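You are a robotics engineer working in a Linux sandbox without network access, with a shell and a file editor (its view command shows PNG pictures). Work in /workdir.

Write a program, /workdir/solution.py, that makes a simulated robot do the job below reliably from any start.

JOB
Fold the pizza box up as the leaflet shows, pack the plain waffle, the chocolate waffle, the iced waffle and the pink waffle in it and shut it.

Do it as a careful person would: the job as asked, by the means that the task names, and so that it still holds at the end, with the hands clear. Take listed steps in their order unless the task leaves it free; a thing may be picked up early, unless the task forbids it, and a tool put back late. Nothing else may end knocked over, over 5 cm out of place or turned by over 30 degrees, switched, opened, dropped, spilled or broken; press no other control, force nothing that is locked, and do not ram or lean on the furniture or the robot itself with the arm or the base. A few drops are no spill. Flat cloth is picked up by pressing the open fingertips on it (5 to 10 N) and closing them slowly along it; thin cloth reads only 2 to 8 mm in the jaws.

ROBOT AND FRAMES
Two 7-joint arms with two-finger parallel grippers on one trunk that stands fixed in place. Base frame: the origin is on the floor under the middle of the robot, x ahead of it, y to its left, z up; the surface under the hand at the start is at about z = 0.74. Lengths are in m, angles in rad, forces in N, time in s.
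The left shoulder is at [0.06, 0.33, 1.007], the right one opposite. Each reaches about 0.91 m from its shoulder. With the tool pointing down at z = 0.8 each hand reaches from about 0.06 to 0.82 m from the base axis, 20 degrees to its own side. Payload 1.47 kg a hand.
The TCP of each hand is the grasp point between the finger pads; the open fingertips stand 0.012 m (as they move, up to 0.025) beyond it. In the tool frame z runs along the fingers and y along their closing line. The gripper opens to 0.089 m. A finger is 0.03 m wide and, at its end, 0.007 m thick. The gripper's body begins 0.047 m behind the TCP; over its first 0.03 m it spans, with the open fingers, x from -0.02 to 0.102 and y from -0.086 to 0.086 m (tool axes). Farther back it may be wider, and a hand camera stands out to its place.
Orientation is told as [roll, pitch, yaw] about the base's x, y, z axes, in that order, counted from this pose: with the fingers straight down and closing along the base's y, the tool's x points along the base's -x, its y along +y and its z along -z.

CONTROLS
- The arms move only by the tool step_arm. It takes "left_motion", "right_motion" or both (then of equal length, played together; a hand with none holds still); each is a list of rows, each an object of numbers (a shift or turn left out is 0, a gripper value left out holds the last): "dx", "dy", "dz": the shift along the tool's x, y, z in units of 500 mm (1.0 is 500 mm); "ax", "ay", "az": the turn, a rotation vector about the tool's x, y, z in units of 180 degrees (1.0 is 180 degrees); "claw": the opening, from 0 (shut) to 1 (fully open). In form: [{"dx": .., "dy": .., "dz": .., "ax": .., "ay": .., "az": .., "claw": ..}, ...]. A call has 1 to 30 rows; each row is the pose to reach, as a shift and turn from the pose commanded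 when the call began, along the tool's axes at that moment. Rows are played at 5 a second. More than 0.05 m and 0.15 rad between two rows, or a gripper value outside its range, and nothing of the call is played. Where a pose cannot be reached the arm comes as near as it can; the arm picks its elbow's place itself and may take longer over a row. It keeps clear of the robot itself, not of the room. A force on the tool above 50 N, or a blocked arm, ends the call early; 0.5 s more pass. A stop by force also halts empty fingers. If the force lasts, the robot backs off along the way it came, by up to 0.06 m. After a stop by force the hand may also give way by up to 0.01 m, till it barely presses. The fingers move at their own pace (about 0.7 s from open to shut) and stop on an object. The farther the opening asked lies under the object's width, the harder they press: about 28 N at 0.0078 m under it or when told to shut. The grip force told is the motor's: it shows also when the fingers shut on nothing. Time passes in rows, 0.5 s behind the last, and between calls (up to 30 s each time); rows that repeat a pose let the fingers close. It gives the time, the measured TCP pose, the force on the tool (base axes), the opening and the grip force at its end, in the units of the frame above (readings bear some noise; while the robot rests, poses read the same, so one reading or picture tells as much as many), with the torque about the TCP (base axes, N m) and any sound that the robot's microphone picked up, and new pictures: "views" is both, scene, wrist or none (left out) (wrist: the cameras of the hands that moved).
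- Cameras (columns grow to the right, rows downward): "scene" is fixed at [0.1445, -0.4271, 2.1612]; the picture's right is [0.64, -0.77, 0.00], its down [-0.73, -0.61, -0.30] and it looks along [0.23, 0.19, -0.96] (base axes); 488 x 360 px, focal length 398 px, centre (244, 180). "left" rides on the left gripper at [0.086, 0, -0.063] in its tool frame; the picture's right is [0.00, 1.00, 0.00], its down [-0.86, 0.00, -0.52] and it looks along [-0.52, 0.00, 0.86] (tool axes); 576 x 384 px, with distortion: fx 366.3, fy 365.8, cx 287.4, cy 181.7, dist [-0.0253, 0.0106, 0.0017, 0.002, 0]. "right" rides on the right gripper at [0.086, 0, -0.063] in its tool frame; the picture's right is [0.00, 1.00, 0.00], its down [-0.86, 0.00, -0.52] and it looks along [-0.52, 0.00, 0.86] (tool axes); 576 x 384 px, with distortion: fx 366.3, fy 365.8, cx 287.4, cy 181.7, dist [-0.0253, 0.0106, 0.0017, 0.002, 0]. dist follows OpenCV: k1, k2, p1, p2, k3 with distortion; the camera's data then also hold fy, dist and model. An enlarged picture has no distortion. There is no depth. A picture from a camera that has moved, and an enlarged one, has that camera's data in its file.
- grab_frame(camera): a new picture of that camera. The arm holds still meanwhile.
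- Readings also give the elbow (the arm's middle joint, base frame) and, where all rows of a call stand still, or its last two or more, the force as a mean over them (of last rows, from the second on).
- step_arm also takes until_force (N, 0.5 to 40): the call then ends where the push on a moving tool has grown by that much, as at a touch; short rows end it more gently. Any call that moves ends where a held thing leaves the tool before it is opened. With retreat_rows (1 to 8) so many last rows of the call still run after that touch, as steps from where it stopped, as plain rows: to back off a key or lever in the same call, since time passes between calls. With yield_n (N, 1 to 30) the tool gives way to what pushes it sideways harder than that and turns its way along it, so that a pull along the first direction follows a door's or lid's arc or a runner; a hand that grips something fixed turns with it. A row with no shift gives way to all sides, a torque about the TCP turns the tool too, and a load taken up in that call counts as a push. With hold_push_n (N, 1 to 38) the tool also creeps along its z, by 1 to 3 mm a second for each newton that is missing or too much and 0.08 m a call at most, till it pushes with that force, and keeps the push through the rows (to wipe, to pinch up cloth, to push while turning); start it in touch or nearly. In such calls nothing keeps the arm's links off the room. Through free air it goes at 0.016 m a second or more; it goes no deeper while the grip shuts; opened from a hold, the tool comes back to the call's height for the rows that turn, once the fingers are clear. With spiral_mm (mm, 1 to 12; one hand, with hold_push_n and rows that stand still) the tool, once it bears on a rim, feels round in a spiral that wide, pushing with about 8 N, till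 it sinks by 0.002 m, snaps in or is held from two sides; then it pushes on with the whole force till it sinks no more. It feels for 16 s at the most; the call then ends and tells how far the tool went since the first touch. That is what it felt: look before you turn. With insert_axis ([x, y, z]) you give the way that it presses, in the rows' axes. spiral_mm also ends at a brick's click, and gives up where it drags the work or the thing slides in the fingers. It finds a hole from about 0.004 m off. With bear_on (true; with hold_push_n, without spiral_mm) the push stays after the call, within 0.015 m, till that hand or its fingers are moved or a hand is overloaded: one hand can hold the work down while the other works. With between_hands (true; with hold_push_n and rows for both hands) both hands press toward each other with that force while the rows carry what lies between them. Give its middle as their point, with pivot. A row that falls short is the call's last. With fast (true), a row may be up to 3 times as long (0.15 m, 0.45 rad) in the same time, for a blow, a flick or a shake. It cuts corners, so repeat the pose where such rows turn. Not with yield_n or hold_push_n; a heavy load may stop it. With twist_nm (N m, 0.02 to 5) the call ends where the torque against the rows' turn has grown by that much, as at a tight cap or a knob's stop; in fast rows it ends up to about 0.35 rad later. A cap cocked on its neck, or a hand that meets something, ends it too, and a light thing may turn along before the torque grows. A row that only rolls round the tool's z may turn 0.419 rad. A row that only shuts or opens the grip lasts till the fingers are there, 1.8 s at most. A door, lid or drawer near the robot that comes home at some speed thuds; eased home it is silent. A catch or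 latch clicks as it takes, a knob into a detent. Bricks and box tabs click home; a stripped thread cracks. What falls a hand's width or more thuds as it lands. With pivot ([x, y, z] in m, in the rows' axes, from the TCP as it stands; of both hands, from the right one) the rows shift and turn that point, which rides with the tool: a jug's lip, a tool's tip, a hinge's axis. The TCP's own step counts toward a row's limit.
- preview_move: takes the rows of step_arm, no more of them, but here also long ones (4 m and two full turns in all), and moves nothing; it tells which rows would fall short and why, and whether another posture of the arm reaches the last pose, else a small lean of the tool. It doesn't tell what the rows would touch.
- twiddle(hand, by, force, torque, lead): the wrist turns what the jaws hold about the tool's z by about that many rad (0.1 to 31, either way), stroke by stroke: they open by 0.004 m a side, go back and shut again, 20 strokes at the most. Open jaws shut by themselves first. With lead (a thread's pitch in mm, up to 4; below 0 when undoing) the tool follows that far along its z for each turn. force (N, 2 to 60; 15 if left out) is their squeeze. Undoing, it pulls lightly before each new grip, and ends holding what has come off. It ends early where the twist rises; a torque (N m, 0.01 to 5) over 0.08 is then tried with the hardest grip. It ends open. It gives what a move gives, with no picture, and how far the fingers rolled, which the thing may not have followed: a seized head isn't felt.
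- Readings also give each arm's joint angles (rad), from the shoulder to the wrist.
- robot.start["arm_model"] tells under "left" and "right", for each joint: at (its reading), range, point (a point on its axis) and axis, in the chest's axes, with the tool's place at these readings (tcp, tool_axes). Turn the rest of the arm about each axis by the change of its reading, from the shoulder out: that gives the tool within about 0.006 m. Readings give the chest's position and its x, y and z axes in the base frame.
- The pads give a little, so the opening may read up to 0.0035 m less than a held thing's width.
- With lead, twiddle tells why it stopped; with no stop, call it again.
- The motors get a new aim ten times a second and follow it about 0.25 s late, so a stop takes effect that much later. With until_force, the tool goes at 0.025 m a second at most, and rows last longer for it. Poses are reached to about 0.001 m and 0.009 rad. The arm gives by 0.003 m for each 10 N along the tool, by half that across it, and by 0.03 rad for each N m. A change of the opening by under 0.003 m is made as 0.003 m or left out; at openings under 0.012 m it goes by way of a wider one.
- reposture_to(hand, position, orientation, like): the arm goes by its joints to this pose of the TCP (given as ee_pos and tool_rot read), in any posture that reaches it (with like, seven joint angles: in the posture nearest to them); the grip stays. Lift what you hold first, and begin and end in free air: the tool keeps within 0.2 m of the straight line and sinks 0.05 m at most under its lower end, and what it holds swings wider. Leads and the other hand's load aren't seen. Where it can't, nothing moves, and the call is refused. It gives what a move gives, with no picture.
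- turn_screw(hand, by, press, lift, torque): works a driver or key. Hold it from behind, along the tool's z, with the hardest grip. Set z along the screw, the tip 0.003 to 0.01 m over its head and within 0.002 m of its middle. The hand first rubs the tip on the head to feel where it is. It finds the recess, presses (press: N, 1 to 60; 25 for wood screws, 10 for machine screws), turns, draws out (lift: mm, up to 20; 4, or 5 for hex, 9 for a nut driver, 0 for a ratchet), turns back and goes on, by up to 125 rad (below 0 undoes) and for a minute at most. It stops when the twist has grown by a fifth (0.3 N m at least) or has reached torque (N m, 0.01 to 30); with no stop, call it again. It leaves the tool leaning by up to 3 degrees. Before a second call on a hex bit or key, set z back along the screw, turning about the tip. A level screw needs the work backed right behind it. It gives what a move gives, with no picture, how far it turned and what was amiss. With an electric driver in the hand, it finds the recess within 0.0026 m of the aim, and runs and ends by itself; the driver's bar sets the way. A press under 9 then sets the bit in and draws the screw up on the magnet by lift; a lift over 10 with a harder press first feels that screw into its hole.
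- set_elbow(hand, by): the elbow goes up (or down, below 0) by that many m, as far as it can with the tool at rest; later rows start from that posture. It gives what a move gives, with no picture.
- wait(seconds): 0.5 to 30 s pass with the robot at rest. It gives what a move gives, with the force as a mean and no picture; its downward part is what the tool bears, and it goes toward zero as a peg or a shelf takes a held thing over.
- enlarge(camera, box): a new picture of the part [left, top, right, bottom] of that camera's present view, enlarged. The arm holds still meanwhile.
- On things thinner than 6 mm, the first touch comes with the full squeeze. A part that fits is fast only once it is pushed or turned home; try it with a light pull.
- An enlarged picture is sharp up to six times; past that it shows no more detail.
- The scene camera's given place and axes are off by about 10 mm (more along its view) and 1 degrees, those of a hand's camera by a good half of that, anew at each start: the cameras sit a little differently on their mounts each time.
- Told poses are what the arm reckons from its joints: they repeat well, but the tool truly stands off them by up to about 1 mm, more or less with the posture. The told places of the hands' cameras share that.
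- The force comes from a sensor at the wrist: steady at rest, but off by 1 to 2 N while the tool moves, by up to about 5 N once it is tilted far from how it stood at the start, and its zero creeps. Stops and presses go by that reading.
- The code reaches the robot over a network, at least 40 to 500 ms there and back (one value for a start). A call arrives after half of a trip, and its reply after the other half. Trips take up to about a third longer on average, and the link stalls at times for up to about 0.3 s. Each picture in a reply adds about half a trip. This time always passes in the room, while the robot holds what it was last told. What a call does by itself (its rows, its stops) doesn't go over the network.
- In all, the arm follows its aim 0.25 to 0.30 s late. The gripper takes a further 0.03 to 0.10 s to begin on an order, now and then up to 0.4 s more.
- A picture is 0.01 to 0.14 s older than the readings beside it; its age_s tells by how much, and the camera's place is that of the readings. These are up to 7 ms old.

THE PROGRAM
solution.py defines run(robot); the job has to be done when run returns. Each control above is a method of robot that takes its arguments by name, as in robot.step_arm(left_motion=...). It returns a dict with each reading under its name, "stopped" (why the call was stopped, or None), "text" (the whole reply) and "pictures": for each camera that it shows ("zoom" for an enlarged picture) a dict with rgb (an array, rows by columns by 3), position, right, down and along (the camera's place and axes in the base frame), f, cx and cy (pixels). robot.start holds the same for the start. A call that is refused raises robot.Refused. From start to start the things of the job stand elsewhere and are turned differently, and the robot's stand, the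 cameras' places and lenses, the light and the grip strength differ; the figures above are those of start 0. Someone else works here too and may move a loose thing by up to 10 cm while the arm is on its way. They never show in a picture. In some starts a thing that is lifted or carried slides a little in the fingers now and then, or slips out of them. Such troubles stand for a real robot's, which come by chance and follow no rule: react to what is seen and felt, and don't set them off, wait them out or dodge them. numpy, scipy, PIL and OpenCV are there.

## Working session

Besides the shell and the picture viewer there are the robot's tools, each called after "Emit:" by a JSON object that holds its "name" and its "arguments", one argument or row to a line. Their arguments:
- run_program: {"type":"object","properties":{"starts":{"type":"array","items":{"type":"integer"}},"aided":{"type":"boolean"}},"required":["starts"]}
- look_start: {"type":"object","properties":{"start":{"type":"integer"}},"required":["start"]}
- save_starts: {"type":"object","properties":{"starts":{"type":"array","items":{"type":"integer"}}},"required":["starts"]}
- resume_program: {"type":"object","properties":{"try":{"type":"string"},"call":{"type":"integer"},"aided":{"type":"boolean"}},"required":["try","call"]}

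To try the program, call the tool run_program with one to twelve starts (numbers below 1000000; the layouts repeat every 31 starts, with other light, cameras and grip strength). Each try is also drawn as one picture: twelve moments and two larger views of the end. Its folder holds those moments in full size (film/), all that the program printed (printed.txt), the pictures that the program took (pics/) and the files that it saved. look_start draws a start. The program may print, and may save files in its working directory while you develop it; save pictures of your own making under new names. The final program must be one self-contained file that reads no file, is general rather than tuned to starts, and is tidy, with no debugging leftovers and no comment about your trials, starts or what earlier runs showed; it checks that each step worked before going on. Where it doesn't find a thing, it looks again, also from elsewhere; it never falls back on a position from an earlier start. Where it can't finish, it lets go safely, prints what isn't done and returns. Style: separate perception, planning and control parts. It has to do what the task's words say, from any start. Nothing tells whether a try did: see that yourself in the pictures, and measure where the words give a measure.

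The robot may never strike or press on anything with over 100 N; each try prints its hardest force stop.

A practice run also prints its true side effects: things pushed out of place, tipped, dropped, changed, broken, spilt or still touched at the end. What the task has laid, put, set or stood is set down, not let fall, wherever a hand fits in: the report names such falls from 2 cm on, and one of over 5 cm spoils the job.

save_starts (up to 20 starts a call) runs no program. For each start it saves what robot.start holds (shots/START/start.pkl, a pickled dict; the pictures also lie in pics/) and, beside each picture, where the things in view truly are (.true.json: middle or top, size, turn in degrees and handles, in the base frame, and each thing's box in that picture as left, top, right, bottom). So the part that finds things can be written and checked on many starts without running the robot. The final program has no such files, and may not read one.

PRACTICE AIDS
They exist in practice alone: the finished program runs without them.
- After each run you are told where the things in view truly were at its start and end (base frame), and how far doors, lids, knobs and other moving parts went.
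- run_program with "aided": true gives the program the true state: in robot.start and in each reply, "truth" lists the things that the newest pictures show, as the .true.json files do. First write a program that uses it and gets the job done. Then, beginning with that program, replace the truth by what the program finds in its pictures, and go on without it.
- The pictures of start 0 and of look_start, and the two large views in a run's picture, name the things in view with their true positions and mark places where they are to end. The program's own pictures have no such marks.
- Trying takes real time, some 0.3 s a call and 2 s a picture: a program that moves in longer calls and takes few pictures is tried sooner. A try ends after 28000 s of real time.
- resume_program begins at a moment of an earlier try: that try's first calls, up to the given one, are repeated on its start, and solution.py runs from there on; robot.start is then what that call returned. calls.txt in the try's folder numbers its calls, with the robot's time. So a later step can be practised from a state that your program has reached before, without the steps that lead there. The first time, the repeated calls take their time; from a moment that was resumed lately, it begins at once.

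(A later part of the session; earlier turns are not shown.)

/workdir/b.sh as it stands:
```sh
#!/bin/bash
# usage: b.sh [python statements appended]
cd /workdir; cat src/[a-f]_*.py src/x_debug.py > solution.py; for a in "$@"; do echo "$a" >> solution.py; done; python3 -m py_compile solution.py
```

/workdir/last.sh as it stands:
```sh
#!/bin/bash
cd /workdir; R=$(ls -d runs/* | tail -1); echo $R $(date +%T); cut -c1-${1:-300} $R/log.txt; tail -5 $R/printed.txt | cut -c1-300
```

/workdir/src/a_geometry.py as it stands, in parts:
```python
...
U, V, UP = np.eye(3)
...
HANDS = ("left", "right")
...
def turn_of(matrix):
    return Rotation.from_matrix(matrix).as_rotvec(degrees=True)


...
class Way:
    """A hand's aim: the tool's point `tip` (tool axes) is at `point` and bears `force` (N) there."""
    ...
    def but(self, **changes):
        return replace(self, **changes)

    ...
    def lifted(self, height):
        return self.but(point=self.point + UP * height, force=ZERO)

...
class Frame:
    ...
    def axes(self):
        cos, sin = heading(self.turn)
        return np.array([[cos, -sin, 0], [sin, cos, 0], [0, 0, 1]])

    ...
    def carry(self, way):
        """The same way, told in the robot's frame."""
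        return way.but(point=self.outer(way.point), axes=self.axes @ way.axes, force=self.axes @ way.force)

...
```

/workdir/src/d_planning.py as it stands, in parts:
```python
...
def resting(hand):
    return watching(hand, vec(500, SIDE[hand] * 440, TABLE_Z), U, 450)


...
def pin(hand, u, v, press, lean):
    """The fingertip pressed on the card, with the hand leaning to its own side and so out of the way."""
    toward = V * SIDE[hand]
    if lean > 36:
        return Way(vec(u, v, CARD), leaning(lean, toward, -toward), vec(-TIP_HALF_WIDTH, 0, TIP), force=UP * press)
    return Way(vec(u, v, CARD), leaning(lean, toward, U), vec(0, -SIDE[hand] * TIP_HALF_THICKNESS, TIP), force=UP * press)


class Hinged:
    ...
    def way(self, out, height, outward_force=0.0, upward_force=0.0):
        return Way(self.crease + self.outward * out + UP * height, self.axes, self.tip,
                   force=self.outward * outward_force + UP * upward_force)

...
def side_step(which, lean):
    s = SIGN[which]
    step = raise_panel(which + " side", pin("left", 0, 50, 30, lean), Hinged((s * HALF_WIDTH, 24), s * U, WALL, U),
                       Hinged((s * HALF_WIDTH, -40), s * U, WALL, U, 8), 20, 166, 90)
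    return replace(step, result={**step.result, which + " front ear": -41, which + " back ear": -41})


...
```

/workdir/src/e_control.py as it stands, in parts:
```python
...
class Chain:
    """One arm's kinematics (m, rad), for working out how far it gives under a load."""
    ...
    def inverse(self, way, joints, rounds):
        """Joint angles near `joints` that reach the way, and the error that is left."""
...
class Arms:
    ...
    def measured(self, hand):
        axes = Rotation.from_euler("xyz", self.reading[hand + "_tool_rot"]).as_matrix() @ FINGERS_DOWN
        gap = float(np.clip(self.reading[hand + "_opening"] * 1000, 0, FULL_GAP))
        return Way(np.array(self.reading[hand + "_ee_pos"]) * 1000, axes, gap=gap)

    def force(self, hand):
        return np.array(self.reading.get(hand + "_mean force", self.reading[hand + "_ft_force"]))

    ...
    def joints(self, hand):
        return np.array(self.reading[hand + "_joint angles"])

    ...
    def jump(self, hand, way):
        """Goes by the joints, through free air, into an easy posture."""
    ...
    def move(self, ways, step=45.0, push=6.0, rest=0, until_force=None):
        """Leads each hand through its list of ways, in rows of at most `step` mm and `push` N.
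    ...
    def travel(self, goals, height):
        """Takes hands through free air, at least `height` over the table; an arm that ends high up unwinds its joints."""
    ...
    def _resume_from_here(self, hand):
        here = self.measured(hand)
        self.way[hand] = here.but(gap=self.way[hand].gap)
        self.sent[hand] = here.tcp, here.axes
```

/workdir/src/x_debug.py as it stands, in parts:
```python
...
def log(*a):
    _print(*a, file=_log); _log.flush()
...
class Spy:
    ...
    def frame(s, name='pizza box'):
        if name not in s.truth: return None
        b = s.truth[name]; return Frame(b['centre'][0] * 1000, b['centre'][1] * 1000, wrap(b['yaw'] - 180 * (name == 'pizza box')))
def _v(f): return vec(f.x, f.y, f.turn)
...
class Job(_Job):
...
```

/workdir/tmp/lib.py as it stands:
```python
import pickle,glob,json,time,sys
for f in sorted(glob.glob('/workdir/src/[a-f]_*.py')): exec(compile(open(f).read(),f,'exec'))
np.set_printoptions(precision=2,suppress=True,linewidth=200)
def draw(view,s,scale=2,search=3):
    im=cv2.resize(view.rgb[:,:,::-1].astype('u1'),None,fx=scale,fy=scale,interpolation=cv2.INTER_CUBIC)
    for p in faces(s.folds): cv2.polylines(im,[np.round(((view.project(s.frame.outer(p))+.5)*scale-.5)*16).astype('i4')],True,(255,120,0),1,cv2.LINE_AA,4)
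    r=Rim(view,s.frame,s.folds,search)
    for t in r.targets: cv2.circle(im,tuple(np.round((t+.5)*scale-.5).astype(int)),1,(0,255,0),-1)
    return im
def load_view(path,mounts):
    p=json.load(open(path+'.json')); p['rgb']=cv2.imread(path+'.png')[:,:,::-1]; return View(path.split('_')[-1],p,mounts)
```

```bash
cd /workdir; cat src/c_perception.py
```

```text
# ====================================================================== perception

class View:
    """A picture and its camera. `mounts` holds each camera's mounting error: a shift and a turn in its own axes."""
    # Against the table's wood, as logarithms: green over red, blue over green, brightness.
    TINTS = {"wood": (0, 0, 0), "plain": (0.25, -0.58, 0.05), "chocolate": (0.2, 0.02, -0.84), "iced": (0.57, 0.14, 0.7),
             "pink": (0.15, 0.27, 0.4), "board": (0.52, 0.14, -0.23), "card": (0.4, -0.22, 0.41), "finger": (0.55, 0.2, -1.2)}

    def __init__(self, camera, picture, mounts):
        self.camera, self.mounts = camera, mounts
        self.rgb = np.asarray(picture["rgb"], np.float32)
        self.told_place = np.array(picture["position"]) * 1000
        self.told_axes = Rotation.from_matrix(np.column_stack([picture[key] for key in ("right", "down", "along")])).as_matrix()
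        self.focal = vec(picture["f"], picture.get("fy", picture["f"]))
        self.centre = vec(picture["cx"], picture["cy"]) - 0.5
        self.lens = picture.get("dist", np.zeros(5))
        red, green, blue = np.moveaxis(cv2.GaussianBlur(self.rgb, (0, 0), 0.8) + 1, 2, 0)
        self.wood = (green < 0.62 * red) & (green > 0.25 * red) & (blue > 0.55 * green) & (blue < green) & (red > 40)
        self.card = (green > 0.63 * red) & (green < 0.93 * red) & (blue > 0.42 * green) & (blue < 0.76 * green) & (red > 55)
        self.dark = np.maximum(red, green) < 55
        self.wood_colour = np.median(self.rgb[self.wood], axis=0) if self.wood.sum() > 1000 else vec(164, 84, 62)

    def project(self, points, mount=None):
        """The pixels of points in the robot's frame; far outside the picture for those out of sight."""
        mount = self.mounts[self.camera] if mount is None else mount
        seen = ((points - self.told_place) @ self.told_axes - mount[:3]) @ turn_by(mount[3:])
        depth = np.maximum(seen[..., 2], 1.0)
        x, y = np.clip(seen[..., 0] / depth, -3, 3), np.clip(seen[..., 1] / depth, -3, 3)
        k1, k2, p1, p2, k3 = self.lens
        square = np.minimum(x * x + y * y, 1.5)
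        radial = 1 + square * (k1 + square * (k2 + square * k3))
        bent = np.stack([x * radial + 2 * p1 * x * y + p2 * (square + 2 * x * x),
                         y * radial + 2 * p2 * x * y + p1 * (square + 2 * y * y)], axis=-1)
        return bent * self.focal + self.centre

    def inside(self, pixels, margin=0):
        size = vec(*self.rgb.shape[1::-1])
        return np.all((pixels >= margin) & (pixels <= size - 1 - margin), axis=-1)

    @staticmethod
    def sample(image, pixels):
        """The image's values at an array of pixels (rows, columns, 2); zero outside."""
        return cv2.remap(image.astype(np.float32), pixels.astype(np.float32), None, cv2.INTER_LINEAR)

    def silhouette(self, polygons):
        mask = np.zeros(self.rgb.shape[:2], np.uint8)
        for polygon in polygons:
            cv2.fillPoly(mask, [np.round(self.project(polygon) * 16).astype(np.int32)], 1, shift=4)
        return mask

    def cardness(self):
        """A mix of the colours that is zero on the wood and on grey, and grows with the share of card."""
        weights = np.cross(self.wood_colour, np.ones(3))
        return self.rgb @ (weights / weights[1]).astype(np.float32)

    def tints(self, grid, height):
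        """For each known tint, the cells of a level plane that show it."""
        pixels = self.project(grid.points(height))
        colours = cv2.GaussianBlur(self.sample(cv2.GaussianBlur(self.rgb, (0, 0), 1), pixels), (0, 0), 2 / grid.cell)
        red, green, blue = np.moveaxis(np.log((colours + 8) / (self.wood_colour + 8)), 2, 0)
        tint = np.dstack([green - red, blue - green, (red + green + blue) / 3])
        nearest = np.argmin([np.linalg.norm((tint - known) * (1, 1, 0.35), axis=2) for known in self.TINTS.values()], axis=0)
        return {name: (nearest == i) & self.inside(pixels) for i, name in enumerate(self.TINTS)}

    def relief(self, grid, height):
        """The fine light and shade on a level plane, scaled to its own contrast."""
        def blurred(image, width):
            return cv2.GaussianBlur(image, (0, 0), width / grid.cell)

        level = np.log(self.sample(self.rgb.mean(axis=2), self.project(grid.points(height))) + 8)
        detail = blurred(level, 1) - blurred(level, 5)
        return detail / np.sqrt(blurred(detail ** 2, 5) + 0.03 ** 2)


@dataclass(frozen=True)
class Grid:
    """Square cells on a level plane: rows along x, columns along y."""
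    x: float
    y: float
    rows: int
    columns: int
    cell: float

    @classmethod
    def around(cls, point, reach, cell):
        count = int(2 * reach / cell) + 1
        return cls(point[0] - reach, point[1] - reach, count, count, cell)

    def points(self, height=0.0):
        rows, columns = np.mgrid[:self.rows, :self.columns]
        return np.dstack([self.x + rows * self.cell, self.y + columns * self.cell, np.full(rows.shape, TABLE_Z + height)])

    def index(self, points):
        return (points[..., :2] - (self.x, self.y)) / self.cell

    def lookup(self, image, points):
        rows, columns = np.moveaxis(np.round(self.index(points)).astype(int), -1, 0)
        return image[np.clip(rows, 0, self.rows - 1), np.clip(columns, 0, self.columns - 1)]

    def mask(self, polygons):
        mask = np.zeros((self.rows, self.columns), np.uint8)
        for polygon in polygons:
            cv2.fillPoly(mask, [np.round(self.index(polygon)[:, ::-1] * 16).astype(np.int32)], 1, shift=4)
        return mask


TABLE_GRID = Grid(100.0, -950.0, 276, 426, 4.0)


def best_match(grid, layers, pattern, reach, turns, within=np.inf):
    """The frame in which the stamps `pattern(grid, frame)` agree best with the layers, and the share that agrees.

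    With `within`, only frames that near to the grid's middle count.
    """
    stamp_grid = Grid.around(ZERO, round(reach / grid.cell) * grid.cell, grid.cell)
    cells = grid.points()
    allowed = np.linalg.norm(cells - cells.mean(axis=(0, 1)), axis=2) <= within
    best = (-np.inf, None)
    for turn in turns:
        stamps = np.array(pattern(stamp_grid, Frame(0, 0, turn)), np.float32)
        score = sum(cv2.filter2D(layer.astype(np.float32), -1, stamp, borderType=cv2.BORDER_CONSTANT) for layer, stamp in zip(layers, stamps))
        score = np.where(allowed, score / stamps.clip(0).sum(), -np.inf)
        place = np.unravel_index(np.argmax(score), score.shape)
        if score[place] > best[0]:
            best = (score[place], Frame(*cells[place][:2], turn))
    return best[1], best[0]


def search_box(views, folds, turns):
    """Roughly where the box is, from the patch that it covers on the table."""
    evidence = np.zeros((TABLE_GRID.rows, TABLE_GRID.columns), np.float32)
    for view in views:
        pixels = view.project(TABLE_GRID.points())
        evidence += view.sample(view.card, pixels) - view.sample(view.wood, pixels)
    polygons = faces(folds)

    def pattern(grid, frame):
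        mask = grid.mask([frame.outer(polygon) for polygon in polygons])
        return [1.7 * mask - 0.7 * ndimage.binary_dilation(mask, iterations=10)]

    return best_match(TABLE_GRID, [np.clip(evidence, -1, 1)], pattern, 460, turns)


class Rim:
    """Points of the box's outline in one view, and where the picture shows them."""
    SAMPLES = {name: along_outline(panel.outline, 5.0) for name, panel in PANELS.items()}

    def __init__(self, view, frame, folds, search):
        self.view = view
        placed = placements(folds)
        mask = view.silhouette([frame.outer(polygon) for polygon in faces(folds)])
        found = [self._outer_points(name, frame, placed[name], mask, side) for name in PANELS for side in (1, -1)]
        self.names, self.flat, pixels, self.normals = (np.concatenate(part) for part in zip(*found))
        self.expected = self.names
        shift, clear = self._edges(pixels, search) if len(pixels) else (np.zeros(0), np.zeros(0, bool))
        self.targets = (pixels + self.normals * shift[:, None])[clear]
        self.names, self.flat, self.normals = self.names[clear], self.flat[clear], self.normals[clear]

    def _outer_points(self, name, frame, placement, mask, side):
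        def shown(flat):
            return self.view.project(frame.outer(flat @ placement[0].T + placement[1]))

        points, directions = self.SAMPLES[name]
        under, over = at_height(points, 0), at_height(points, CARD)
        tangents = shown(at_height(points + directions, CARD)) - shown(over)
        normals = side * tangents[:, ::-1] * (1, -1) / (np.linalg.norm(tangents, axis=1, keepdims=True) + 1e-9)
        flat = np.where((((shown(over) - shown(under)) * normals).sum(axis=1) > 0)[:, None], over, under)
        pixels = shown(flat)
        covered = self.view.sample(mask, pixels[:, None] + normals[:, None] * vec(-3, 1.8, 5)[:, None])
        keep = (covered[:, 0] > 0.9) & (covered[:, 1] < 0.4) & (covered[:, 2] < 0.1) & self.view.inside(pixels, 8)
        return np.full(keep.sum(), name, object), flat[keep], pixels[keep], normals[keep]

    def _edges(self, pixels, search):
        """How far along each normal the card ends, and whether that edge is clear to see."""
        view, gap = self.view, 6
        offsets = np.arange(-search - gap / 2, search + gap / 2 + 0.1, 0.5)
        path = pixels[:, None] + self.normals[:, None] * offsets[:, None]
        level = view.sample(view.cardness(), path)
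        card = view.sample(view.card, path)
        backdrop = view.sample(~view.card & ~view.dark, path)
        inner, outer = level[:, :-2 * gap], level[:, 2 * gap:]
        clear = (card[:, :-2 * gap] > 0.5) & (backdrop[:, 2 * gap:] > 0.5) & (inner > 1.8 * outer)
        slope = level[:, gap - 2:-gap - 2] - level[:, gap + 2:2 - gap]
        best = np.argmax(slope * clear * (1 - 0.3 * np.abs(offsets[gap:-gap]) / search), axis=1)
        rows = np.arange(len(pixels))
        window = level[rows[:, None], best[:, None] + np.arange(2 * gap + 1)]
        share = np.clip((window - window[:, -1:]) / np.maximum(window[:, :1] - window[:, -1:], 1e-3), 0, 1)
        return offsets[best] + 0.5 * (share.sum(axis=1) - 0.5), clear[rows, best]

    def misses(self, frame, placed, mount):
        points = np.empty_like(self.flat)
        for name in set(self.names):
            own = self.names == name
            points[own] = self.flat[own] @ placed[name][0].T + placed[name][1]
        return ((self.view.project(frame.outer(points), mount) - self.targets) * self.normals).sum(axis=1)


@dataclass(frozen=True)
class Sighting:
    """Where the box stands, how it is folded, and how well that fits the pictures."""
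    frame: Frame
    folds: dict
    agreement: float
    doubt: float


def fit_box(views, frame, folds, loose=(), cameras=(), searches=(14, 7, 3, 2)):
    """Fits the box's outline to the views: its frame, the `loose` creases and the mounts of `cameras`."""
    mounts, expected = views[0].mounts, dict(folds)
    spread = np.r_[50, 50, 10, np.full(len(loose), 8.0), np.tile(vec(6, 6, 8, 0.7, 0.7, 0.7), len(cameras))]
    prior = np.r_[frame.x, frame.y, frame.turn, [expected.get(name, 0.0) for name in loose], np.zeros(6 * len(cameras))]
    values = np.r_[prior[:3 + len(loose)], np.ravel([mounts[camera] for camera in cameras])]

    def unpack(values):
        own = dict(zip(cameras, values[3 + len(loose):].reshape(-1, 6)))
        return Frame(*values[:3]), {**expected, **dict(zip(loose, values[3:]))}, {**mounts, **own}

    def misses(values):
        frame, folds, trial = unpack(values)
        placed = placements(folds)
        return np.concatenate([rim.misses(frame, placed, trial[rim.view.camera]) for rim in rims])

    for search in searches:
        frame, folds, _ = unpack(values)
        rims = [Rim(view, frame, folds, search) for view in views]
        for _ in range(4):
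            miss = misses(values)
            slopes = np.column_stack([(misses(values + step) - miss) * 1e3 for step in np.diag(spread * 1e-3)])
            weights = 0.25 / (1 + (miss / (0.25 * search)) ** 2) ** 2
            normal = slopes.T @ (slopes * weights[:, None]) + np.eye(len(values))
            values = values - spread * np.linalg.solve(normal, slopes.T @ (weights * miss) + (values - prior) / spread)
        mounts.update(unpack(values)[2])
    doubt = np.sqrt(np.diag(np.linalg.inv(normal))[:3]) * spread[:3] * (1, 1, 3.0)
    agreement = (np.abs(misses(values)) < 1.2).sum() / max(1, sum(len(rim.expected) for rim in rims))
    return Sighting(*unpack(values)[:2], agreement, doubt.max())


def likeliest(views, frame, guesses):
    """Of several sets of crease angles, the one whose outline takes in the most card and the least wood."""
    def score(folds):
        polygons = [frame.outer(polygon) for polygon in faces(folds)]
        return sum(int((view.silhouette(polygons) * (view.card.astype(int) - view.wood)).sum()) for view in views)

    return guesses[int(np.argmax([score(folds) - 3 * rank for rank, folds in enumerate(guesses)]))]


def rib_stamp(grid, frame):
    """The light and shade of a waffle's top."""
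    u, v, _ = np.moveaxis(frame.inner(grid.points()), 2, 0)
    on_top = (np.abs(u) < WAFFLE_WIDTH / 2 - 1) & (np.abs(v) < WAFFLE_LENGTH / 2 - 1)
    return -(np.cos(2 * np.pi * u / 16.0) + np.cos(2 * np.pi * v / 14.8)) * on_top


def waffle_masks(name, grid, frame):
    """The cells of a waffle's coated part, of its bare end and of a ring around it."""
    whole, end, around = (grid.mask([frame.outer(rectangle(*size))]).astype(float) for size in (
        (WAFFLE_WIDTH, WAFFLE_LENGTH), (WAFFLE_WIDTH, 18, 30), (WAFFLE_WIDTH + 24, WAFFLE_LENGTH + 24)))
    bare = whole * end * (name != "plain")
    return whole - bare, bare, around - whole


@dataclass(frozen=True)
class Waffle:
    """Where a waffle lies, and how high its underside is over the table."""
    frame: Frame
    floor: float


def find_waffle(view, name, near, reach, box, floor=None):
    """The waffle, if the view shows its colours and its ribs within `reach` of `near`."""
    def pattern(grid, frame):
        coated, bare, ring = waffle_masks(name, grid, frame)
        return [coated - 0.4 * (bare + ring), bare - 0.2 * ring, 1.2 * rib_stamp(grid, frame)]

    grid, height = Grid.around(near, reach + 60, 2.0), CARD if floor is None else floor
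    tints = view.tints(grid, height + WAFFLE_HEIGHT / 2)
    layers = [tints[name], tints["plain"], view.relief(grid, height + WAFFLE_HEIGHT)]
    frame, _ = best_match(grid, layers, pattern, 66, range(0, 180 if name == "plain" else 360, 5))
    coated, _, ring = (mask > 0 for mask in waffle_masks(name, grid, frame))
    if floor is None:
        on_table = tints["wood"][ring].sum() > tints["board"][ring].sum()
        floor = CARD if np.abs(box.inner(frame.origin)).max() < HALF_WIDTH else 0.0 if on_table else BOARD_HEIGHT
    close = Grid.around(frame.origin, 62, 1.0)
    frame, ribs = best_match(close, [view.relief(close, floor + WAFFLE_HEIGHT)], lambda grid, frame: [rib_stamp(grid, frame)],
                             48, frame.turn + np.arange(-6, 6.1, 1), within=7)
    SCORES[:] = tints[name][coated].mean(), ribs, tints["wood"][ring].mean(), tints["board"][ring].mean()
    return Waffle(frame, floor) if tints[name][coated].mean() > 0.5 and ribs > 1.0 else None


SCORES = []


class Room:
    """The table and what else stands on it, as signed distances on TABLE_GRID."""

    def __init__(self, views, box):
        grid = TABLE_GRID
        ahead = grid.points()[..., 0]
        wood, top = np.zeros((2, *ahead.shape), bool)
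        for view in views:
            shown = (view.sample(view.wood, view.project(grid.points())) > 0.5) & ~view.tints(grid, 0)["board"]
            shown = ndimage.binary_opening(shown, iterations=2)
            may_be_table_front = (view.told_place[0] < ahead) & (ahead < 470)
            wood, top = wood | shown, top | shown & ~may_be_table_front
        blank = ndimage.binary_dilation(grid.mask([box.frame.outer(polygon) for polygon in faces(box.folds)]), iterations=2)
        parts, _ = ndimage.label(wood | blank)
        wood &= parts == grid.lookup(parts, box.frame.origin)
        cells = grid.points()[wood & top][:, :2].astype(np.float32)
        table = grid.mask([cv2.convexHull(cells)[:, 0]]) > 0
        self.right_end = float(cells[:, 1].min())
        self.within_table = -self._distance(table)
        self.board, self.board_match = self.search_board(views, grid)
        self.place_board(self.board)
        tall = ndimage.binary_opening(table & ~wood & ~blank & (self.from_board > 22), iterations=4)
        self.from_stand = self._distance(np.maximum.accumulate(tall, axis=0))

    @staticmethod
    def search_board(views, grid):
        """The waffles' board: a dark grey rectangle with wood around it."""
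        tints = [view.tints(grid, BOARD_HEIGHT) for view in views]
        grey, wood = (np.clip(sum(tint[name].astype(int) - tint[other] for tint in tints), 0, 1)
                      for name, other in (("board", "wood"), ("wood", "board")))

        def pattern(grid, frame):
            inner, whole, around = (grid.mask([frame.outer(rectangle(BOARD_WIDTH + more, BOARD_LENGTH + more))]).astype(float)
                                    for more in (-40, 0, 40))
            return [2 * whole - inner - around, around - 2 * whole]

        return best_match(grid, [grey, wood], pattern, 192, range(0, 180, 4))

    def place_board(self, frame):
        self.board = frame
        self.from_board = self._distance(TABLE_GRID.mask([frame.outer(rectangle(BOARD_WIDTH, BOARD_LENGTH))]) > 0)

    def clearance(self, points):
        """How far each point stays from the board with its waffles, from the leaning stand and from the table's right end."""
        height = points[..., 2] - TABLE_Z
        return np.minimum.reduce([np.maximum(TABLE_GRID.lookup(self.from_board, points), height - 30) - 8,
                                  TABLE_GRID.lookup(self.from_stand, points) + 0.45 * height - 15, points[..., 1] - self.right_end - 15])

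    @staticmethod
    def _distance(mask):
        if not mask.any():
            return np.full(mask.shape, 1000.0)
        return (ndimage.distance_transform_edt(~mask) - ndimage.distance_transform_edt(mask)) * TABLE_GRID.cell
```

```bash
cd /workdir; for s in 0 21; do echo "--- $s"; grep -v "fit " runs/068_start$s/log.txt | cut -c1-170 | tail -42; done
```

```text
--- 0
  #160 press left 25 [ 1.7  0.2 22.5]
  play far back ear form 0 margin [26.2]
  took far back ear True 90 | 
== 7 call 169 t=363 
  slide [ 446.3 -220.3   20.9] [ 385. -140.   21.] pinch
  #172 press right 0 [0.  0.  0.4]
  #183 press left 27 [ 2.2  0.1 24.3]
  play flap form 0 margin [19.5]
    #187 [  0. -20.   2.] [  0. -21.   1.] [ 2. 14. 25.] [0.6 0.5 0.2] 
    #188 [  0. -20.   8.] [ -3. -15.  12.] [ 2. 13. 24.] [0.6 0.5 0.2] FL=50
    #191 [ 0. -7.  0.] [-1. -4.  2.] [ 1.  1. 23.] [0.6 0.5 0.2] FL=77
  took flap True 40 | FL=37
== 8 call 196 t=425 FL=37
  #200 press left 20 [ 0.6 -1.2 16.5]
  play back wall form 0 margin [45.]
    #206 [ 0. -0. -1.] [ 0. -0. -1.] [ 1. -0. 17.] [-0.  -0.7  0.3] BW=85 LID=14 FL=37
  took back wall True 45 | BW=5
== 9 call 212 t=462 BW=5
  #216 press left 28 [ 1.7  0.8 26. ]
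  play near wing form 0 margin [14.3]
   #220 note: stopped in row 13 (left hand): the arm was blocked; the commanded pose is now the measured one
!! trying again: a move fell short: stopped in row 13 (left hand): the arm was blocked; the commanded pose is now the measured one
  #230 press left 28 [ 1.9  1.2 25.8]
  play near wing form 0 margin [14.4]
   #234 note: stopped in row 13 (left hand): the arm was blocked; the commanded pose is now the measured one
!! trying again: a move fell short: stopped in row 13 (left hand): the arm was blocked; the commanded pose is now the measured one
  slide [ 384.7 -140.7   20.9] [ 417. -160.   21.] pinch
  #243 press right 0 [0.3 0.3 0.5]
  #254 press left 28 [ 1.4 -1.8 25.6]
  play near wing form 0 margin [17.1]
   #258 note: stopped in row 13 (left hand): the arm was blocked; the commanded pose is now the measured one
!! trying again: a move fell short: stopped in row 13 (left hand): the arm was blocked; the commanded pose is now the measured one
  #268 press left 28 [ 1.3 -0.8 24.7]
  play near wing form 0 margin [16.8]
   #272 note: stopped in row 13 (left hand): the arm was blocked; the commanded pose is now the measured one
!! trying again: a move fell short: stopped in row 13 (left hand): the arm was blocked; the commanded pose is now the measured one
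  #282 press left 28 [ 1.3  2.4 26.6]
  play near wing form 0 margin [16.9]
   #286 note: stopped in row 13 (left hand): the arm was blocked; the commanded pose is now the measured one
!! trying again: a move fell short: stopped in row 13 (left hand): the arm was blocked; the commanded pose is now the measured one
!! not done: the near wing won't fold
end 662.2 FL=47
--- 21
  #140 press left 25 [ 0.6 -1.5 21.7]
  play far back ear form 0 margin [61.]
  took far back ear True 90 | 
== 7 call 149 t=349 
  slide [ 503.1 -112.6    0.2] [473. -80.  14.] pinch
  #152 press right 0 [-0.1 -0.1  0. ]
  #163 press left 27 [-0.2  0.3 24.3]
  play flap form 0 margin [22.6]
    #167 [ -0. -20.   2.] [ -0. -20.   2.] [ 0. 14. 25.] [-0.4  1.8 -0.1] 
    #168 [ -0. -20.   8.] [ -3. -18.  13.] [ 1. 13. 24.] [-0.4  1.8 -0.1] FL=49
    #171 [-0. -7.  0.] [ 0. -4.  2.] [ 1.  3. 24.] [-0.4  1.8 -0.1] FL=76
  took flap True 40 | FL=37
== 8 call 176 t=415 FL=37
  #180 press left 20 [-0.9  0.4 17. ]
  play back wall form 0 margin [29.]
    #186 [ 0. -0. -1.] [-0.  0.  2.] [-1.  0. 17.] [-1.   0.7 -0. ] BW=86 LID=11 FL=38
  took back wall True 45 | BW=6
== 9 call 192 t=454 BW=6
  #196 press left 28 [-0.1 -0.5 25. ]
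  play near wing form 0 margin [29.]
   #200 note: stopped in row 13 (left hand): the arm was blocked; the commanded pose is now the measured one
!! trying again: a move fell short: stopped in row 13 (left hand): the arm was blocked; the commanded pose is now the measured one
  #210 press left 28 [-0.2 -0.6 25. ]
  play near wing form 0 margin [29.]
   #214 note: stopped in row 13 (left hand): the arm was blocked; the commanded pose is now the measured one
!! trying again: a move fell short: stopped in row 13 (left hand): the arm was blocked; the commanded pose is now the measured one
  slide [472.8 -79.8  14.6] [505. -60.  14.] pinch
  #223 press right 0 [-0.  -0.1  0. ]
  #234 press left 28 [ 0.6 -0.  25.9]
  play near wing form 0 margin [44.]
   #238 note: stopped in row 13 (left hand): the arm was blocked; the commanded pose is now the measured one
!! trying again: a move fell short: stopped in row 13 (left hand): the arm was blocked; the commanded pose is now the measured one
  #248 press left 28 [ 0.3  0.2 25.6]
  play near wing form 0 margin [43.5]
   #252 note: stopped in row 13 (left hand): the arm was blocked; the commanded pose is now the measured one
!! trying again: a move fell short: stopped in row 13 (left hand): the arm was blocked; the commanded pose is now the measured one
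  #262 press left 28 [ 0.7 -0.1 25.1]
  play near wing form 0 margin [43.8]
   #266 note: stopped in row 13 (left hand): the arm was blocked; the commanded pose is now the measured one
!! trying again: a move fell short: stopped in row 13 (left hand): the arm was blocked; the commanded pose is now the measured one
!! not done: the near wing won't fold
end 672.1 FL=48
```

```bash
cd /workdir; ls runs/068_start0; tail -5 runs/068_start0/calls.txt | cut -c1-400; cat tmp/k2.py; cat tmp/ed.py
```

```text
calls.txt
film
film.png
joints.txt
log.txt
pics
printed.txt
solution.py
state_0.pkl
state_1.pkl
state_2.pkl
state_3.pkl
state_4.pkl
state_5.pkl
state_6.pkl
state_7.pkl
state_8.pkl
state_9.pkl
290 657.1 s step_arm
291 658.9 s step_arm
292 659.0 s grab_frame
293 660.4 s step_arm
294 662.2 s step_arm
exec(open('tmp/lib.py').read())
S=pickle.load(open('shots/0/start.pkl','rb')); c=Chain(S,'left')
def show(tag,box,grip,lat,q):
    w=box.carry(grip); w=w.but(force=w.force+box.axes@vec(*lat,0)); q=c.inverse(w,np.array(q,float),30)[0]
    t,a=c.aim(w,q); q2=c.inverse(Way(t,a),q,30)[0]
    print(tag,t-w.tcp,round(np.linalg.norm(t-w.tcp),1),np.round(np.radians(np.linalg.norm(turn_of(a@w.axes.T))),3),np.round(q2-q,3).tolist(),round(spare_reach('left',w.tcp,w.axes[:,2])))
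q=[0.8,1.0,0,1.3,.6,.6,.3]
show('blocked 6',Frame(541,-297,0),pin('left',0,50,32,30),(13,0),q)
show('ok 6 press',Frame(541,-297,0),pin('left',0,50,32,30),(0,0),q)
show('blocked 9',Frame(552,-239,2),pin('left',0,50,32,30),(13,0),q)
show('blocked 21',Frame(515,-59,0),pin('left',0,-220,29,36),(13.6,0),q)
show('ok 063 9',Frame(516,-62,1),pin('left',0,-220,27,30),(12.3,0),q)
show('ok 063 21',Frame(501,-111,0),pin('left',0,-220,27,30),(12.3,0),q)
show('ok 063 21',Frame(501,-111,0),pin('left',0,-220,27,36),(-12.3,0),q)
show('ok 063 9 side',Frame(530,-102,3),pin('left',0,50,32,30),(13,0),q)
show('ok 067 21 flap',Frame(502,-112,0),pin('left',0,-220,27,26),(0,13),q)
def edit(path,*pairs):
    s=open(path).read()
    for a,b in pairs:
        assert s.count(a)==1,(path,s.count(a),a[:60]); s=s.replace(a,b)
    open(path,'w').write(s)
def between(path,a,b,new):
    s=open(path).read(); i=s.index(a); j=s.index(b,i) if b else len(s); open(path,'w').write(s[:i]+new+s[j:])
C,D,E,F,X=('/workdir/src/'+n+'.py' for n in ('c_perception','d_planning','e_control','f_job','x_debug'))
```

```bash
cd /workdir; cat > tmp/t_block.py <<'EOF'
def run(robot):
    global SPY
    SPY = Spy(robot); SPY.truth.update({t['name']: t for t in robot.start['truth']})
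    job = Job(SPY); A = job.arms
    try:
        job.box = SPY.frame(); log(_v(job.box))
        for hand in ("right", "left"): A.jump(hand, resting(hand))
        def report(tag):
            r = A.reading; here = A.measured('left'); t, a = last
            log(tag, 'off', np.round(t - here.tcp, 1), round(np.linalg.norm(t - here.tcp), 1), 'rot', round(np.radians(np.linalg.norm(turn_of(a @ here.axes.T))), 3),
                'F', A.force('left'), A.force('right'), 'dq', np.round(A.chain['left'].inverse(Way(t, a), A.joints('left'), 30)[0] - A.chain['left'].inverse(here, A.joints('left'), 30)[0], 3).tolist(), r['stopped'])
        for clamp, lean, press in ((30, 36, 30), (34, 36, 30), (38, 36, 30), (50, 30, 30)):
            Chain.GREATEST_GIVE = clamp
            step = side_step('near', lean); grip = job.box.carry(pin('left', 0, -120, press, lean))
            job.travel(left=grip.lifted(70), right=job.box.carry(step.strokes[0].ways['right'][0]))
            job.press('left', grip); last = A.sent['left']; report(f'{clamp} press')
            try:
                A.move({'right': [job.box.carry(w) for w in step.strokes[0].ways['right']]}, 30)
                ways = [job.box.carry(w) for w in step.strokes[1].ways['right']]
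                hold = [grip.but(force=grip.force - 0.65 * w.force * (1, 1, 0)) for w in ways]
                A.move({'right': ways, 'left': hold}, 4, push=3); last = A.sent['left']; report('  meet')
                for n in (0, 1, 4):
                    A.move({'right': ways[-1:], 'left': hold[-1:]}, 4, push=3, rest=n); report(f'  rest{n}')
            except Trouble as t:
                log('  TROUBLE', t)
                try: report('  after')
                except Exception: pass
            A.move({h: [A.way[h].lifted(0)] for h in HANDS}, 4, push=3)
            A.move({h: [A.way[h].lifted(70)] for h in HANDS}, 20)
            SPY.grab_frame(camera='scene'); job.box = SPY.frame()
    except Exception:
        log(_tb.format_exc()[-900:])
EOF
./b.sh "$(cat tmp/t_block.py)"
```

```text
(no output)
```

Emit:
{"name": "run_program", "arguments": {
  "starts": [21],
  "aided": true
}}

```text
start 21: the program ran to its end; ended at 57 s after 26 calls; force stops 0; side effects: picnic back is still touched; picture: runs/069_start21/film.png
truly, at the start (base frame, m): pizza box middle [0.503, -0.113, 0.741], turned 180.0 degrees; plain waffle middle [0.554, 0.261, 0.757], turned 6.0 degrees; pizza box inside top [0.503, -0.115, 0.743], turned 180.0 degrees; chocolate waffle middle [0.466, 0.256, 0.757], turned 1.0 degrees; iced waffle middle [0.547, 0.386, 0.757], turned -1.0 degrees; pink waffle middle [0.459, 0.381, 0.757], turned 5.0 degrees; pizza box right front ear middle [0.378, 0.02, 0.741], turned to -0.0 degrees (shut 90.0, open 0.0); waffle board middle [0.506, 0.321, 0.744], turned 3.0 degrees; pizza box right side middle [0.378, -0.113, 0.741], turned to 0.0 degrees (shut 90.0, open 0.0); pizza box front wall middle [0.503, 0.018, 0.741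], turned to -0.0 degrees (shut 90.0, open 0.0); pizza box wall top middle [0.503, 0.045, 0.741], turned to 0.0 degrees (shut 90.0, open 0.0); pizza box inner wall middle [0.503, 0.072, 0.741], turned to 0.0 degrees (shut 90.0, open 0.0); pizza box right back ear middle [0.378, -0.243, 0.741], turned to 0.0 degrees (shut 90.0, open 0.0); pizza box back wall middle [0.503, -0.244, 0.741], turned to -0.0 degrees (shut 90.0, open 0.0); pizza box left front ear middle [0.629, 0.02, 0.741], turned to -0.0 degrees (shut 90.0, open 0.0); pizza box left side middle [0.629, -0.113, 0.741], turned to 0.0 degrees (shut 90.0, open 0.0)
truly, at the end (base frame, m): pizza box middle [0.503, -0.113, 0.742], turned 180.0 degrees; plain waffle middle [0.554, 0.261, 0.757], turned 6.0 degrees; chocolate waffle middle [0.466, 0.256, 0.757], turned 1.0 degrees; iced waffle middle [0.547, 0.386, 0.757], turned -1.0 degrees; pink waffle middle [0.459, 0.381, 0.757], turned 5.0 degrees; pizza box back wall middle [0.503, -0.243, 0.741], turned to -0.0 degrees (shut 90.0, open 0.0); pizza box right side middle [0.378, -0.113, 0.742], turned to 0.0 degrees (shut 90.0, open 0.0); pizza box right back ear middle [0.378, -0.243, 0.742], turned to 0.0 degrees (shut 90.0, open 0.0); pizza box left back ear middle [0.629, -0.243, 0.742], turned to 0.0 degrees (shut 90.0, open 0.0); pizza box lid middle [0.503, -0.369, 0.741], turned to 0.0 degrees (shut 90.0, open 0.0); pizza box right front ear middle [0.378, 0.02, 0.742], turned to 0.0 degrees (shut 90.0, open 0.0); pizza box left side middle [0.629, -0.113, 0.742], turned to 0.0 degrees (shut 90.0, open 0.0); pizza box right lid wing middle [0.387, -0.372, 0.742], turned to 0.0 degrees (shut 90.0, open 0.0); pizza box left lid wing middle [0.619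, -0.372, 0.742], turned to 0.0 degrees (shut 90.0, open 0.0); pizza box front wall middle [0.503, 0.018, 0.742], turned to 0.0 degrees (shut 90.0, open 0.0); pizza box wall top middle [0.503, 0.046, 0.742], turned to -0.0 degrees (shut 90.0, open 0.0)
truly, parts that move: pizza box right front ear turns from 90 (shut) to 0 (open) degrees: -0 at the start, -0 to -0 on the way, 0 at the end; pizza box right side turns from 90 (shut) to 0 (open) degrees: 0 at the start, 0 to 0 on the way, 0 at the end; pizza box front wall turns from 90 (shut) to 0 (open) degrees: -0 at the start, -0 to -0 on the way, 0 at the end; pizza box wall top turns from 90 (shut) to 0 (open) degrees: 0 at the start, 0 to 0 on the way, -0 at the end; pizza box inner wall turns from 90 (shut) to 0 (open) degrees: 0 at the start, 0 to 0 on the way, 0 at the end; pizza box right back ear turns from 90 (shut) to 0 (open) degrees: 0 at the start, 0 to 0 on the way, 0 at the end; pizza box back wall turns from 90 (shut) to 0 (open) degrees: -0 at the start, -0 to -0 on the way, -0 at the end; pizza box left front ear turns from 90 (shut) to 0 (open) degrees: -0 at the start, -0 to -0 on the way, -0 at the end
```

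```bash
cd /workdir; ./last.sh 250
```

```text
runs/069_start21 04:05:57
[ 503. -113.    0.]
  #5 press left 30 [ 0.  -1.2 24.2]
30 press off [ -4.1   5.2 -22.1] 23.1 rot 0.034 F [ 0.  -1.2 24.2] [0.  0.1 0.2] dq [0.013, 0.018, -0.026, -0.008, -0.005, 0.008, 0.001] None
   #6 note: right hand out of reach, approached as far as the arm can: row 2 (row 2: the arm would meet the other arm; short by 0.012 m and 0.0 rad)
  TROUBLE a move fell short: out of reach
  after off [ -4.1   5.2 -22.1] 23.1 rot 0.035 F [ 0.5 -1.5 24.1] [ 0.1 -0.1  0. ] dq [0.013, 0.019, -0.025, -0.009, -0.004, 0.009, -0.002] None
  #12 press left 30 [ 1.2 -0.9 24.5]
34 press off [ -4.9   4.5 -22.1] 23.0 rot 0.032 F [ 1.2 -0.9 24.5] [ 0.  -0.2  0.1] dq [0.012, 0.021, -0.024, -0.008, -0.004, 0.005, 0.001] None
   #13 note: right hand out of reach, approached as far as the arm can: row 2 (row 2: the arm would meet the other arm; short by 0.011 m and 0.0 rad)
  TROUBLE a move fell short: out of reach
  after off [ -4.9   4.5 -22.1] 23.0 rot 0.032 F [ 1.4 -1.4 23.9] [0.3 0.  0. ] dq [0.012, 0.021, -0.024, -0.008, -0.004, 0.005, 0.001] None
  #19 press left 30 [ 1.7 -0.7 23.8]
38 press off [ -4.3   5.1 -22. ] 23.0 rot 0.031 F [ 1.7 -0.7 23.8] [ 0.1 -0.2  0. ] dq [0.011, 0.018, -0.027, -0.006, -0.007, 0.003, 0.003] None
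   #20 note: right hand out of reach, approached as far as the arm can: row 2 (row 2: the arm would meet the other arm; short by 0.008 m and 0.0 rad)
  TROUBLE a move fell short: out of reach
  after off [ -4.2   5.1 -22. ] 23.0 rot 0.032 F [ 1.8 -0.4 23.5] [ 0.3 -0.2  0.1] dq [0.011, 0.019, -0.025, -0.007, -0.005, 0.005, 0.001] None
   #26 note: left hand out of reach, approached as far as the arm can: row 2 (row 2: the arm would meet the other arm; short by 0.004 m and 0.0 rad)
Traceback (most recent call last):
  File "solution.py", line 1787, in run
    job.press('left', grip); last = A.sent['left']; report(f'{clamp} press')
    ~~~~~~~~~^^^^^^^^^^^^^^
  File "solution.py", line 1729, in press
    _Job.press(s, hand, grip); log(f'  #{SPY.n} press', hand, round(grip.force[2]), s.box.axes.T @ s.arms.force(hand))
    ~~~~~~~~~~^^^^^^^^^^^^^^^
  File "solution.py", line 1428, in press
    self.arms.move({hand: [grip.lifted(0), grip]}, 4)
    ~~~~~~~~~~~~~~^^^^^^^^^^^^^^^^^^^^^^^^^^^^^^^^^^^
  File "solution.py", line 1274, in move
    rows = self._play(rows, until_force)
  File "solution.py", line 1324, in _play
    raise Trouble(f"a move fell short: {stopped or 'out of reach'}")
<run_path>.Trouble: a move fell short: out of reach
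```

```bash
cd /workdir; sed -i "s/pin('left', 0, -120, press, lean)/pin('left', 0, 50, press, lean)/" tmp/t_block.py; ./b.sh "$(cat tmp/t_block.py)"
```

```text
(no output)
```

Emit:
{"name": "run_program", "arguments": {
  "starts": [6],
  "aided": true
}}

```text
start 6: the program ran to its end; ended at 74 s after 35 calls; force stops 0; side effects: none; picture: runs/070_start6/film.png
truly, at the start (base frame, m): pizza box middle [0.655, -0.243, 0.741], turned 177.0 degrees; plain waffle middle [0.582, 0.041, 0.757], turned -55.0 degrees; pizza box inside top [0.654, -0.245, 0.743], turned 177.0 degrees; chocolate waffle middle [0.535, 0.115, 0.757], turned -60.0 degrees; iced waffle middle [0.688, 0.107, 0.757], turned -62.0 degrees; pink waffle middle [0.641, 0.182, 0.757], turned -56.0 degrees; pizza box right front ear middle [0.537, -0.103, 0.741], turned to -0.0 degrees (shut 90.0, open 0.0); pizza box right side middle [0.529, -0.236, 0.741], turned to 0.0 degrees (shut 90.0, open 0.0); pizza box right back ear middle [0.522, -0.366, 0.741], turned to 0.0 degrees (shut 90.0, open 0.0); pizza box front wall middle [0.662, -0.112, 0.741], turned to -0.0 degrees (shut 90.0, open 0.0); waffle board middle [0.611, 0.111, 0.744], turned -58.0 degrees; pizza box wall top middle [0.664, -0.085, 0.741], turned to 0.0 degrees (shut 90.0, open 0.0); pizza box inner wall middle [0.665, -0.058, 0.741], turned to 0.0 degrees (shut 90.0, open 0.0); pizza box back wall middle [0.647, -0.373, 0.741], turned to -0.0 degrees (shut 90.0, open 0.0); pizza box right lid wing middle [0.524, -0.495, 0.741], turned to 0.0 degrees (shut 90.0, open 0.0); pizza box left front ear middle [0.788, -0.118, 0.741], turned to -0.0 degrees (shut 90.0, open 0.0)
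truly, at the end (base frame, m): pizza box middle [0.659, -0.244, 0.742], turned 177.0 degrees; plain waffle middle [0.582, 0.041, 0.757], turned -55.0 degrees; pizza box inside top [0.659, -0.246, 0.743], turned 177.0 degrees; chocolate waffle middle [0.535, 0.115, 0.757], turned -60.0 degrees; iced waffle middle [0.688, 0.107, 0.757], turned -62.0 degrees; pink waffle middle [0.641, 0.182, 0.757], turned -56.0 degrees; pizza box front wall middle [0.665, -0.113, 0.742], turned to 0.1 degrees (shut 90.0, open 0.0); pizza box wall top middle [0.667, -0.086, 0.742], turned to -0.0 degrees (shut 90.0, open 0.0); pizza box right side middle [0.533, -0.238, 0.742], turned to 1.3 degrees (shut 90.0, open 0.0); pizza box inner wall middle [0.668, -0.059, 0.742], turned to -0.0 degrees (shut 90.0, open 0.0); pizza box left side middle [0.784, -0.25, 0.742], turned to 0.0 degrees (shut 90.0, open 0.0); pizza box right front ear middle [0.54, -0.105, 0.742], turned to 0.0 degrees (shut 90.0, open 0.0); pizza box left front ear middle [0.791, -0.118, 0.742], turned to 0.0 degrees (shut 90.0, open 0.0); pizza box right back ear middle [0.527, -0.368, 0.742], turned to 0.0 degrees (shut 90.0, open 0.0); pizza box back wall middle [0.652, -0.375, 0.741], turned to -0.0 degrees (shut 90.0, open 0.0); pizza box left back ear middle [0.777, -0.38, 0.742], turned to 0.0 degrees (shut 90.0, open 0.0)
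truly, parts that move: pizza box right front ear turns from 90 (shut) to 0 (open) degrees: -0 at the start, -0 to -0 on the way, 0 at the end; pizza box right side turns from 90 (shut) to 0 (open) degrees: 0 at the start, 0 to 1.4 on the way, 1.3 at the end; pizza box right back ear turns from 90 (shut) to 0 (open) degrees: 0 at the start, 0 to 0 on the way, 0 at the end; pizza box front wall turns from 90 (shut) to 0 (open) degrees: -0 at the start, -0 to 0.1 on the way, 0.1 at the end; pizza box wall top turns from 90 (shut) to 0 (open) degrees: 0 at the start, 0 to 0 on the way, -0 at the end; pizza box inner wall turns from 90 (shut) to 0 (open) degrees: 0 at the start, 0 to 0 on the way, -0 at the end; pizza box back wall turns from 90 (shut) to 0 (open) degrees: -0 at the start, -0 to -0 on the way, -0 at the end; pizza box right lid wing turns from 90 (shut) to 0 (open) degrees: 0 at the start, 0 to 0 on the way, 0 at the end
```

```bash
cd /workdir; ./last.sh 250
```

```text
runs/070_start6 04:08:42
[ 655. -243.   -3.]
  #5 press left 30 [ 0.5  0.  24.6]
30 press off [ -8.4   3.1 -25.4] 26.9 rot 0.038 F [ 0.5  0.  24.6] [0.1 0.  0. ] dq [0.01, 0.038, -0.011, -0.016, -0.008, 0.013, 0.006] None
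  meet off [-13.8  -1.  -23.2] 27.0 rot 0.047 F [10.6  0.2 18.6] [-14.3   0.4  -0.6] dq [0.014, 0.034, -0.006, -0.014, -0.005, 0.024, 0.009] None
  rest0 off [-13.8  -1.  -23.2] 27.0 rot 0.047 F [10.6 -0.  18.2] [-14.3   0.5  -0.6] dq [0.014, 0.034, -0.006, -0.014, -0.005, 0.024, 0.009] None
  rest1 off [-13.8  -1.  -23.2] 27.0 rot 0.047 F [10.6 -0.  18.2] [-14.3   0.4  -0.6] dq [0.014, 0.034, -0.006, -0.014, -0.005, 0.024, 0.009] None
  rest4 off [-13.8  -0.9 -23.2] 26.9 rot 0.047 F [10.5 -0.  18.2] [-14.3   0.4  -0.7] dq [0.013, 0.033, -0.006, -0.013, -0.005, 0.024, 0.009] None
  #16 press left 30 [ 0.8 -0.4 27.5]
34 press off [ -9.2   3.6 -29.4] 31.0 rot 0.036 F [ 0.8 -0.4 27.5] [ 0.2 -0.1 -0.2] dq [0.005, 0.039, -0.006, -0.004, -0.003, 0.001, -0.002] None
  meet off [-15.5  -0.7 -26.9] 31.1 rot 0.049 F [11.5  0.2 21.7] [-17.1   1.3  -0.1] dq [0.012, 0.032, -0.005, 0.0, -0.004, 0.014, 0.005] None
  rest0 off [-15.5  -0.7 -26.9] 31.1 rot 0.049 F [11.6  0.2 21.7] [-17.1   1.4  -0.3] dq [0.011, 0.031, -0.004, 0.002, -0.003, 0.013, 0.004] None
  rest1 off [-15.5  -0.7 -26.9] 31.1 rot 0.049 F [11.6  0.2 21.7] [-17.    1.3  -0.3] dq [0.011, 0.031, -0.004, 0.002, -0.003, 0.013, 0.004] None
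  rest4 off [-15.5  -0.7 -26.9] 31.1 rot 0.049 F [11.5  0.3 21.7] [-17.    1.3  -0.3] dq [0.011, 0.034, -0.004, -0.003, -0.004, 0.017, 0.003] None
  #27 press left 30 [-0.5  0.9 28.5]
38 press off [ -9.5   3.3 -30. ] 31.6 rot 0.045 F [-0.5  0.9 28.5] [ 0.  -0.2  0.2] dq [0.015, 0.054, -0.013, -0.037, -0.01, 0.024, 0.009] None
   #29 note: stopped in row 12 (left hand): the arm was blocked; the commanded pose is now the measured one
  TROUBLE a move fell short: stopped in row 12 (left hand): the arm was blocked; the commanded pose is now the measured one
  after off [-10.3   3.6 -30.9] 32.8 rot 0.045 F [-1.7  0.2  2.9] [ 0.1 -0.1  0. ] dq [0.012, 0.048, -0.012, -0.022, -0.009, 0.016, 0.007] stopped in row 12 (left hand): the arm was blocked; the commanded pose is now the measured one
   #35 note: left hand out of reach, approached as far as the arm can: row 1 (row 1: the arm is stretched; short by 0.005 m and 0.0 rad)
Traceback (most recent call last):
  File "solution.py", line 1787, in run
    job.press('left', grip); last = A.sent['left']; report(f'{clamp} press')
    ~~~~~~~~~^^^^^^^^^^^^^^
  File "solution.py", line 1729, in press
    _Job.press(s, hand, grip); log(f'  #{SPY.n} press', hand, round(grip.force[2]), s.box.axes.T @ s.arms.force(hand))
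    ~~~~~~~~~~^^^^^^^^^^^^^^^
  File "solution.py", line 1428, in press
    self.arms.move({hand: [grip.lifted(0), grip]}, 4)
    ~~~~~~~~~~~~~~^^^^^^^^^^^^^^^^^^^^^^^^^^^^^^^^^^^
  File "solution.py", line 1274, in move
    rows = self._play(rows, until_force)
  File "solution.py", line 1324, in _play
    raise Trouble(f"a move fell short: {stopped or 'out of reach'}")
<run_path>.Trouble: a move fell short: out of reach
```

```bash
cd /workdir; cat > tmp/t_block.py <<'EOF'
def run(robot):
    global SPY
    SPY = Spy(robot); SPY.truth.update({t['name']: t for t in robot.start['truth']})
    job = Job(SPY); A = job.arms
    try:
        job.box = SPY.frame(); log(_v(job.box))
        for hand in ("right", "left"): A.jump(hand, resting(hand))
        def report(tag):
            r = A.reading; here = A.measured('left'); t, a = A.sent['left']
            log(tag, 'off', np.round(t - here.tcp, 1), round(np.linalg.norm(t - here.tcp), 1), 'rot', round(np.radians(np.linalg.norm(turn_of(a @ here.axes.T))), 3),
                'F', A.force('left'), r['stopped'])
        Chain.GREATEST_GIVE = 99
        def off():
            A.move({'left': [A.way['left'].lifted(0)]}, 4, push=3); A.move({'left': [A.way['left'].lifted(70)]}, 20)
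        for v, lean, lat in ((50, 36, 0), (50, 36, 8), (-10, 45, 0)):
            grip = job.box.carry(pin('left', 0, v, 27, lean)); grip = grip.but(force=grip.force + lat * U)
            job.travel(left=grip.lifted(70))
            job.press('left', grip); report(f'{v} {lean} {lat} press')
            try:
                for p in range(28, 44):
                    A.move({'left': [grip.but(force=UP * p + lat * U)]}, 4, rest=1); report(f'  {p}')
            except Trouble as t: log('  TROUBLE', t)
            off()
        grip = job.box.carry(pin('left', 0, 50, 27, 36))
        job.travel(left=grip.lifted(70)); job.press('left', grip)
        try:
            A.move({'left': [grip.but(force=UP * 40)] * 20 + [grip]}, 4); report('excursion')
        except Trouble as t: log('  TROUBLE', t)
        off()
        job.press('left', grip.but(force=UP * 3))
        r = SPY.step_arm(left_motion=[{}] * 8, hold_push_n=30, bear_on=True); A.reading = r; log(r['text'][:1500]); report('bear')
        r = SPY.step_arm(right_motion=[{'dz': -0.01}] * 8); A.reading = r;  report('bear2')
        A._resume_from_here('left'); off()
    except Exception:
        log(_tb.format_exc()[-900:])
EOF
./b.sh "$(cat tmp/t_block.py)"
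```

```text
(no output)
```

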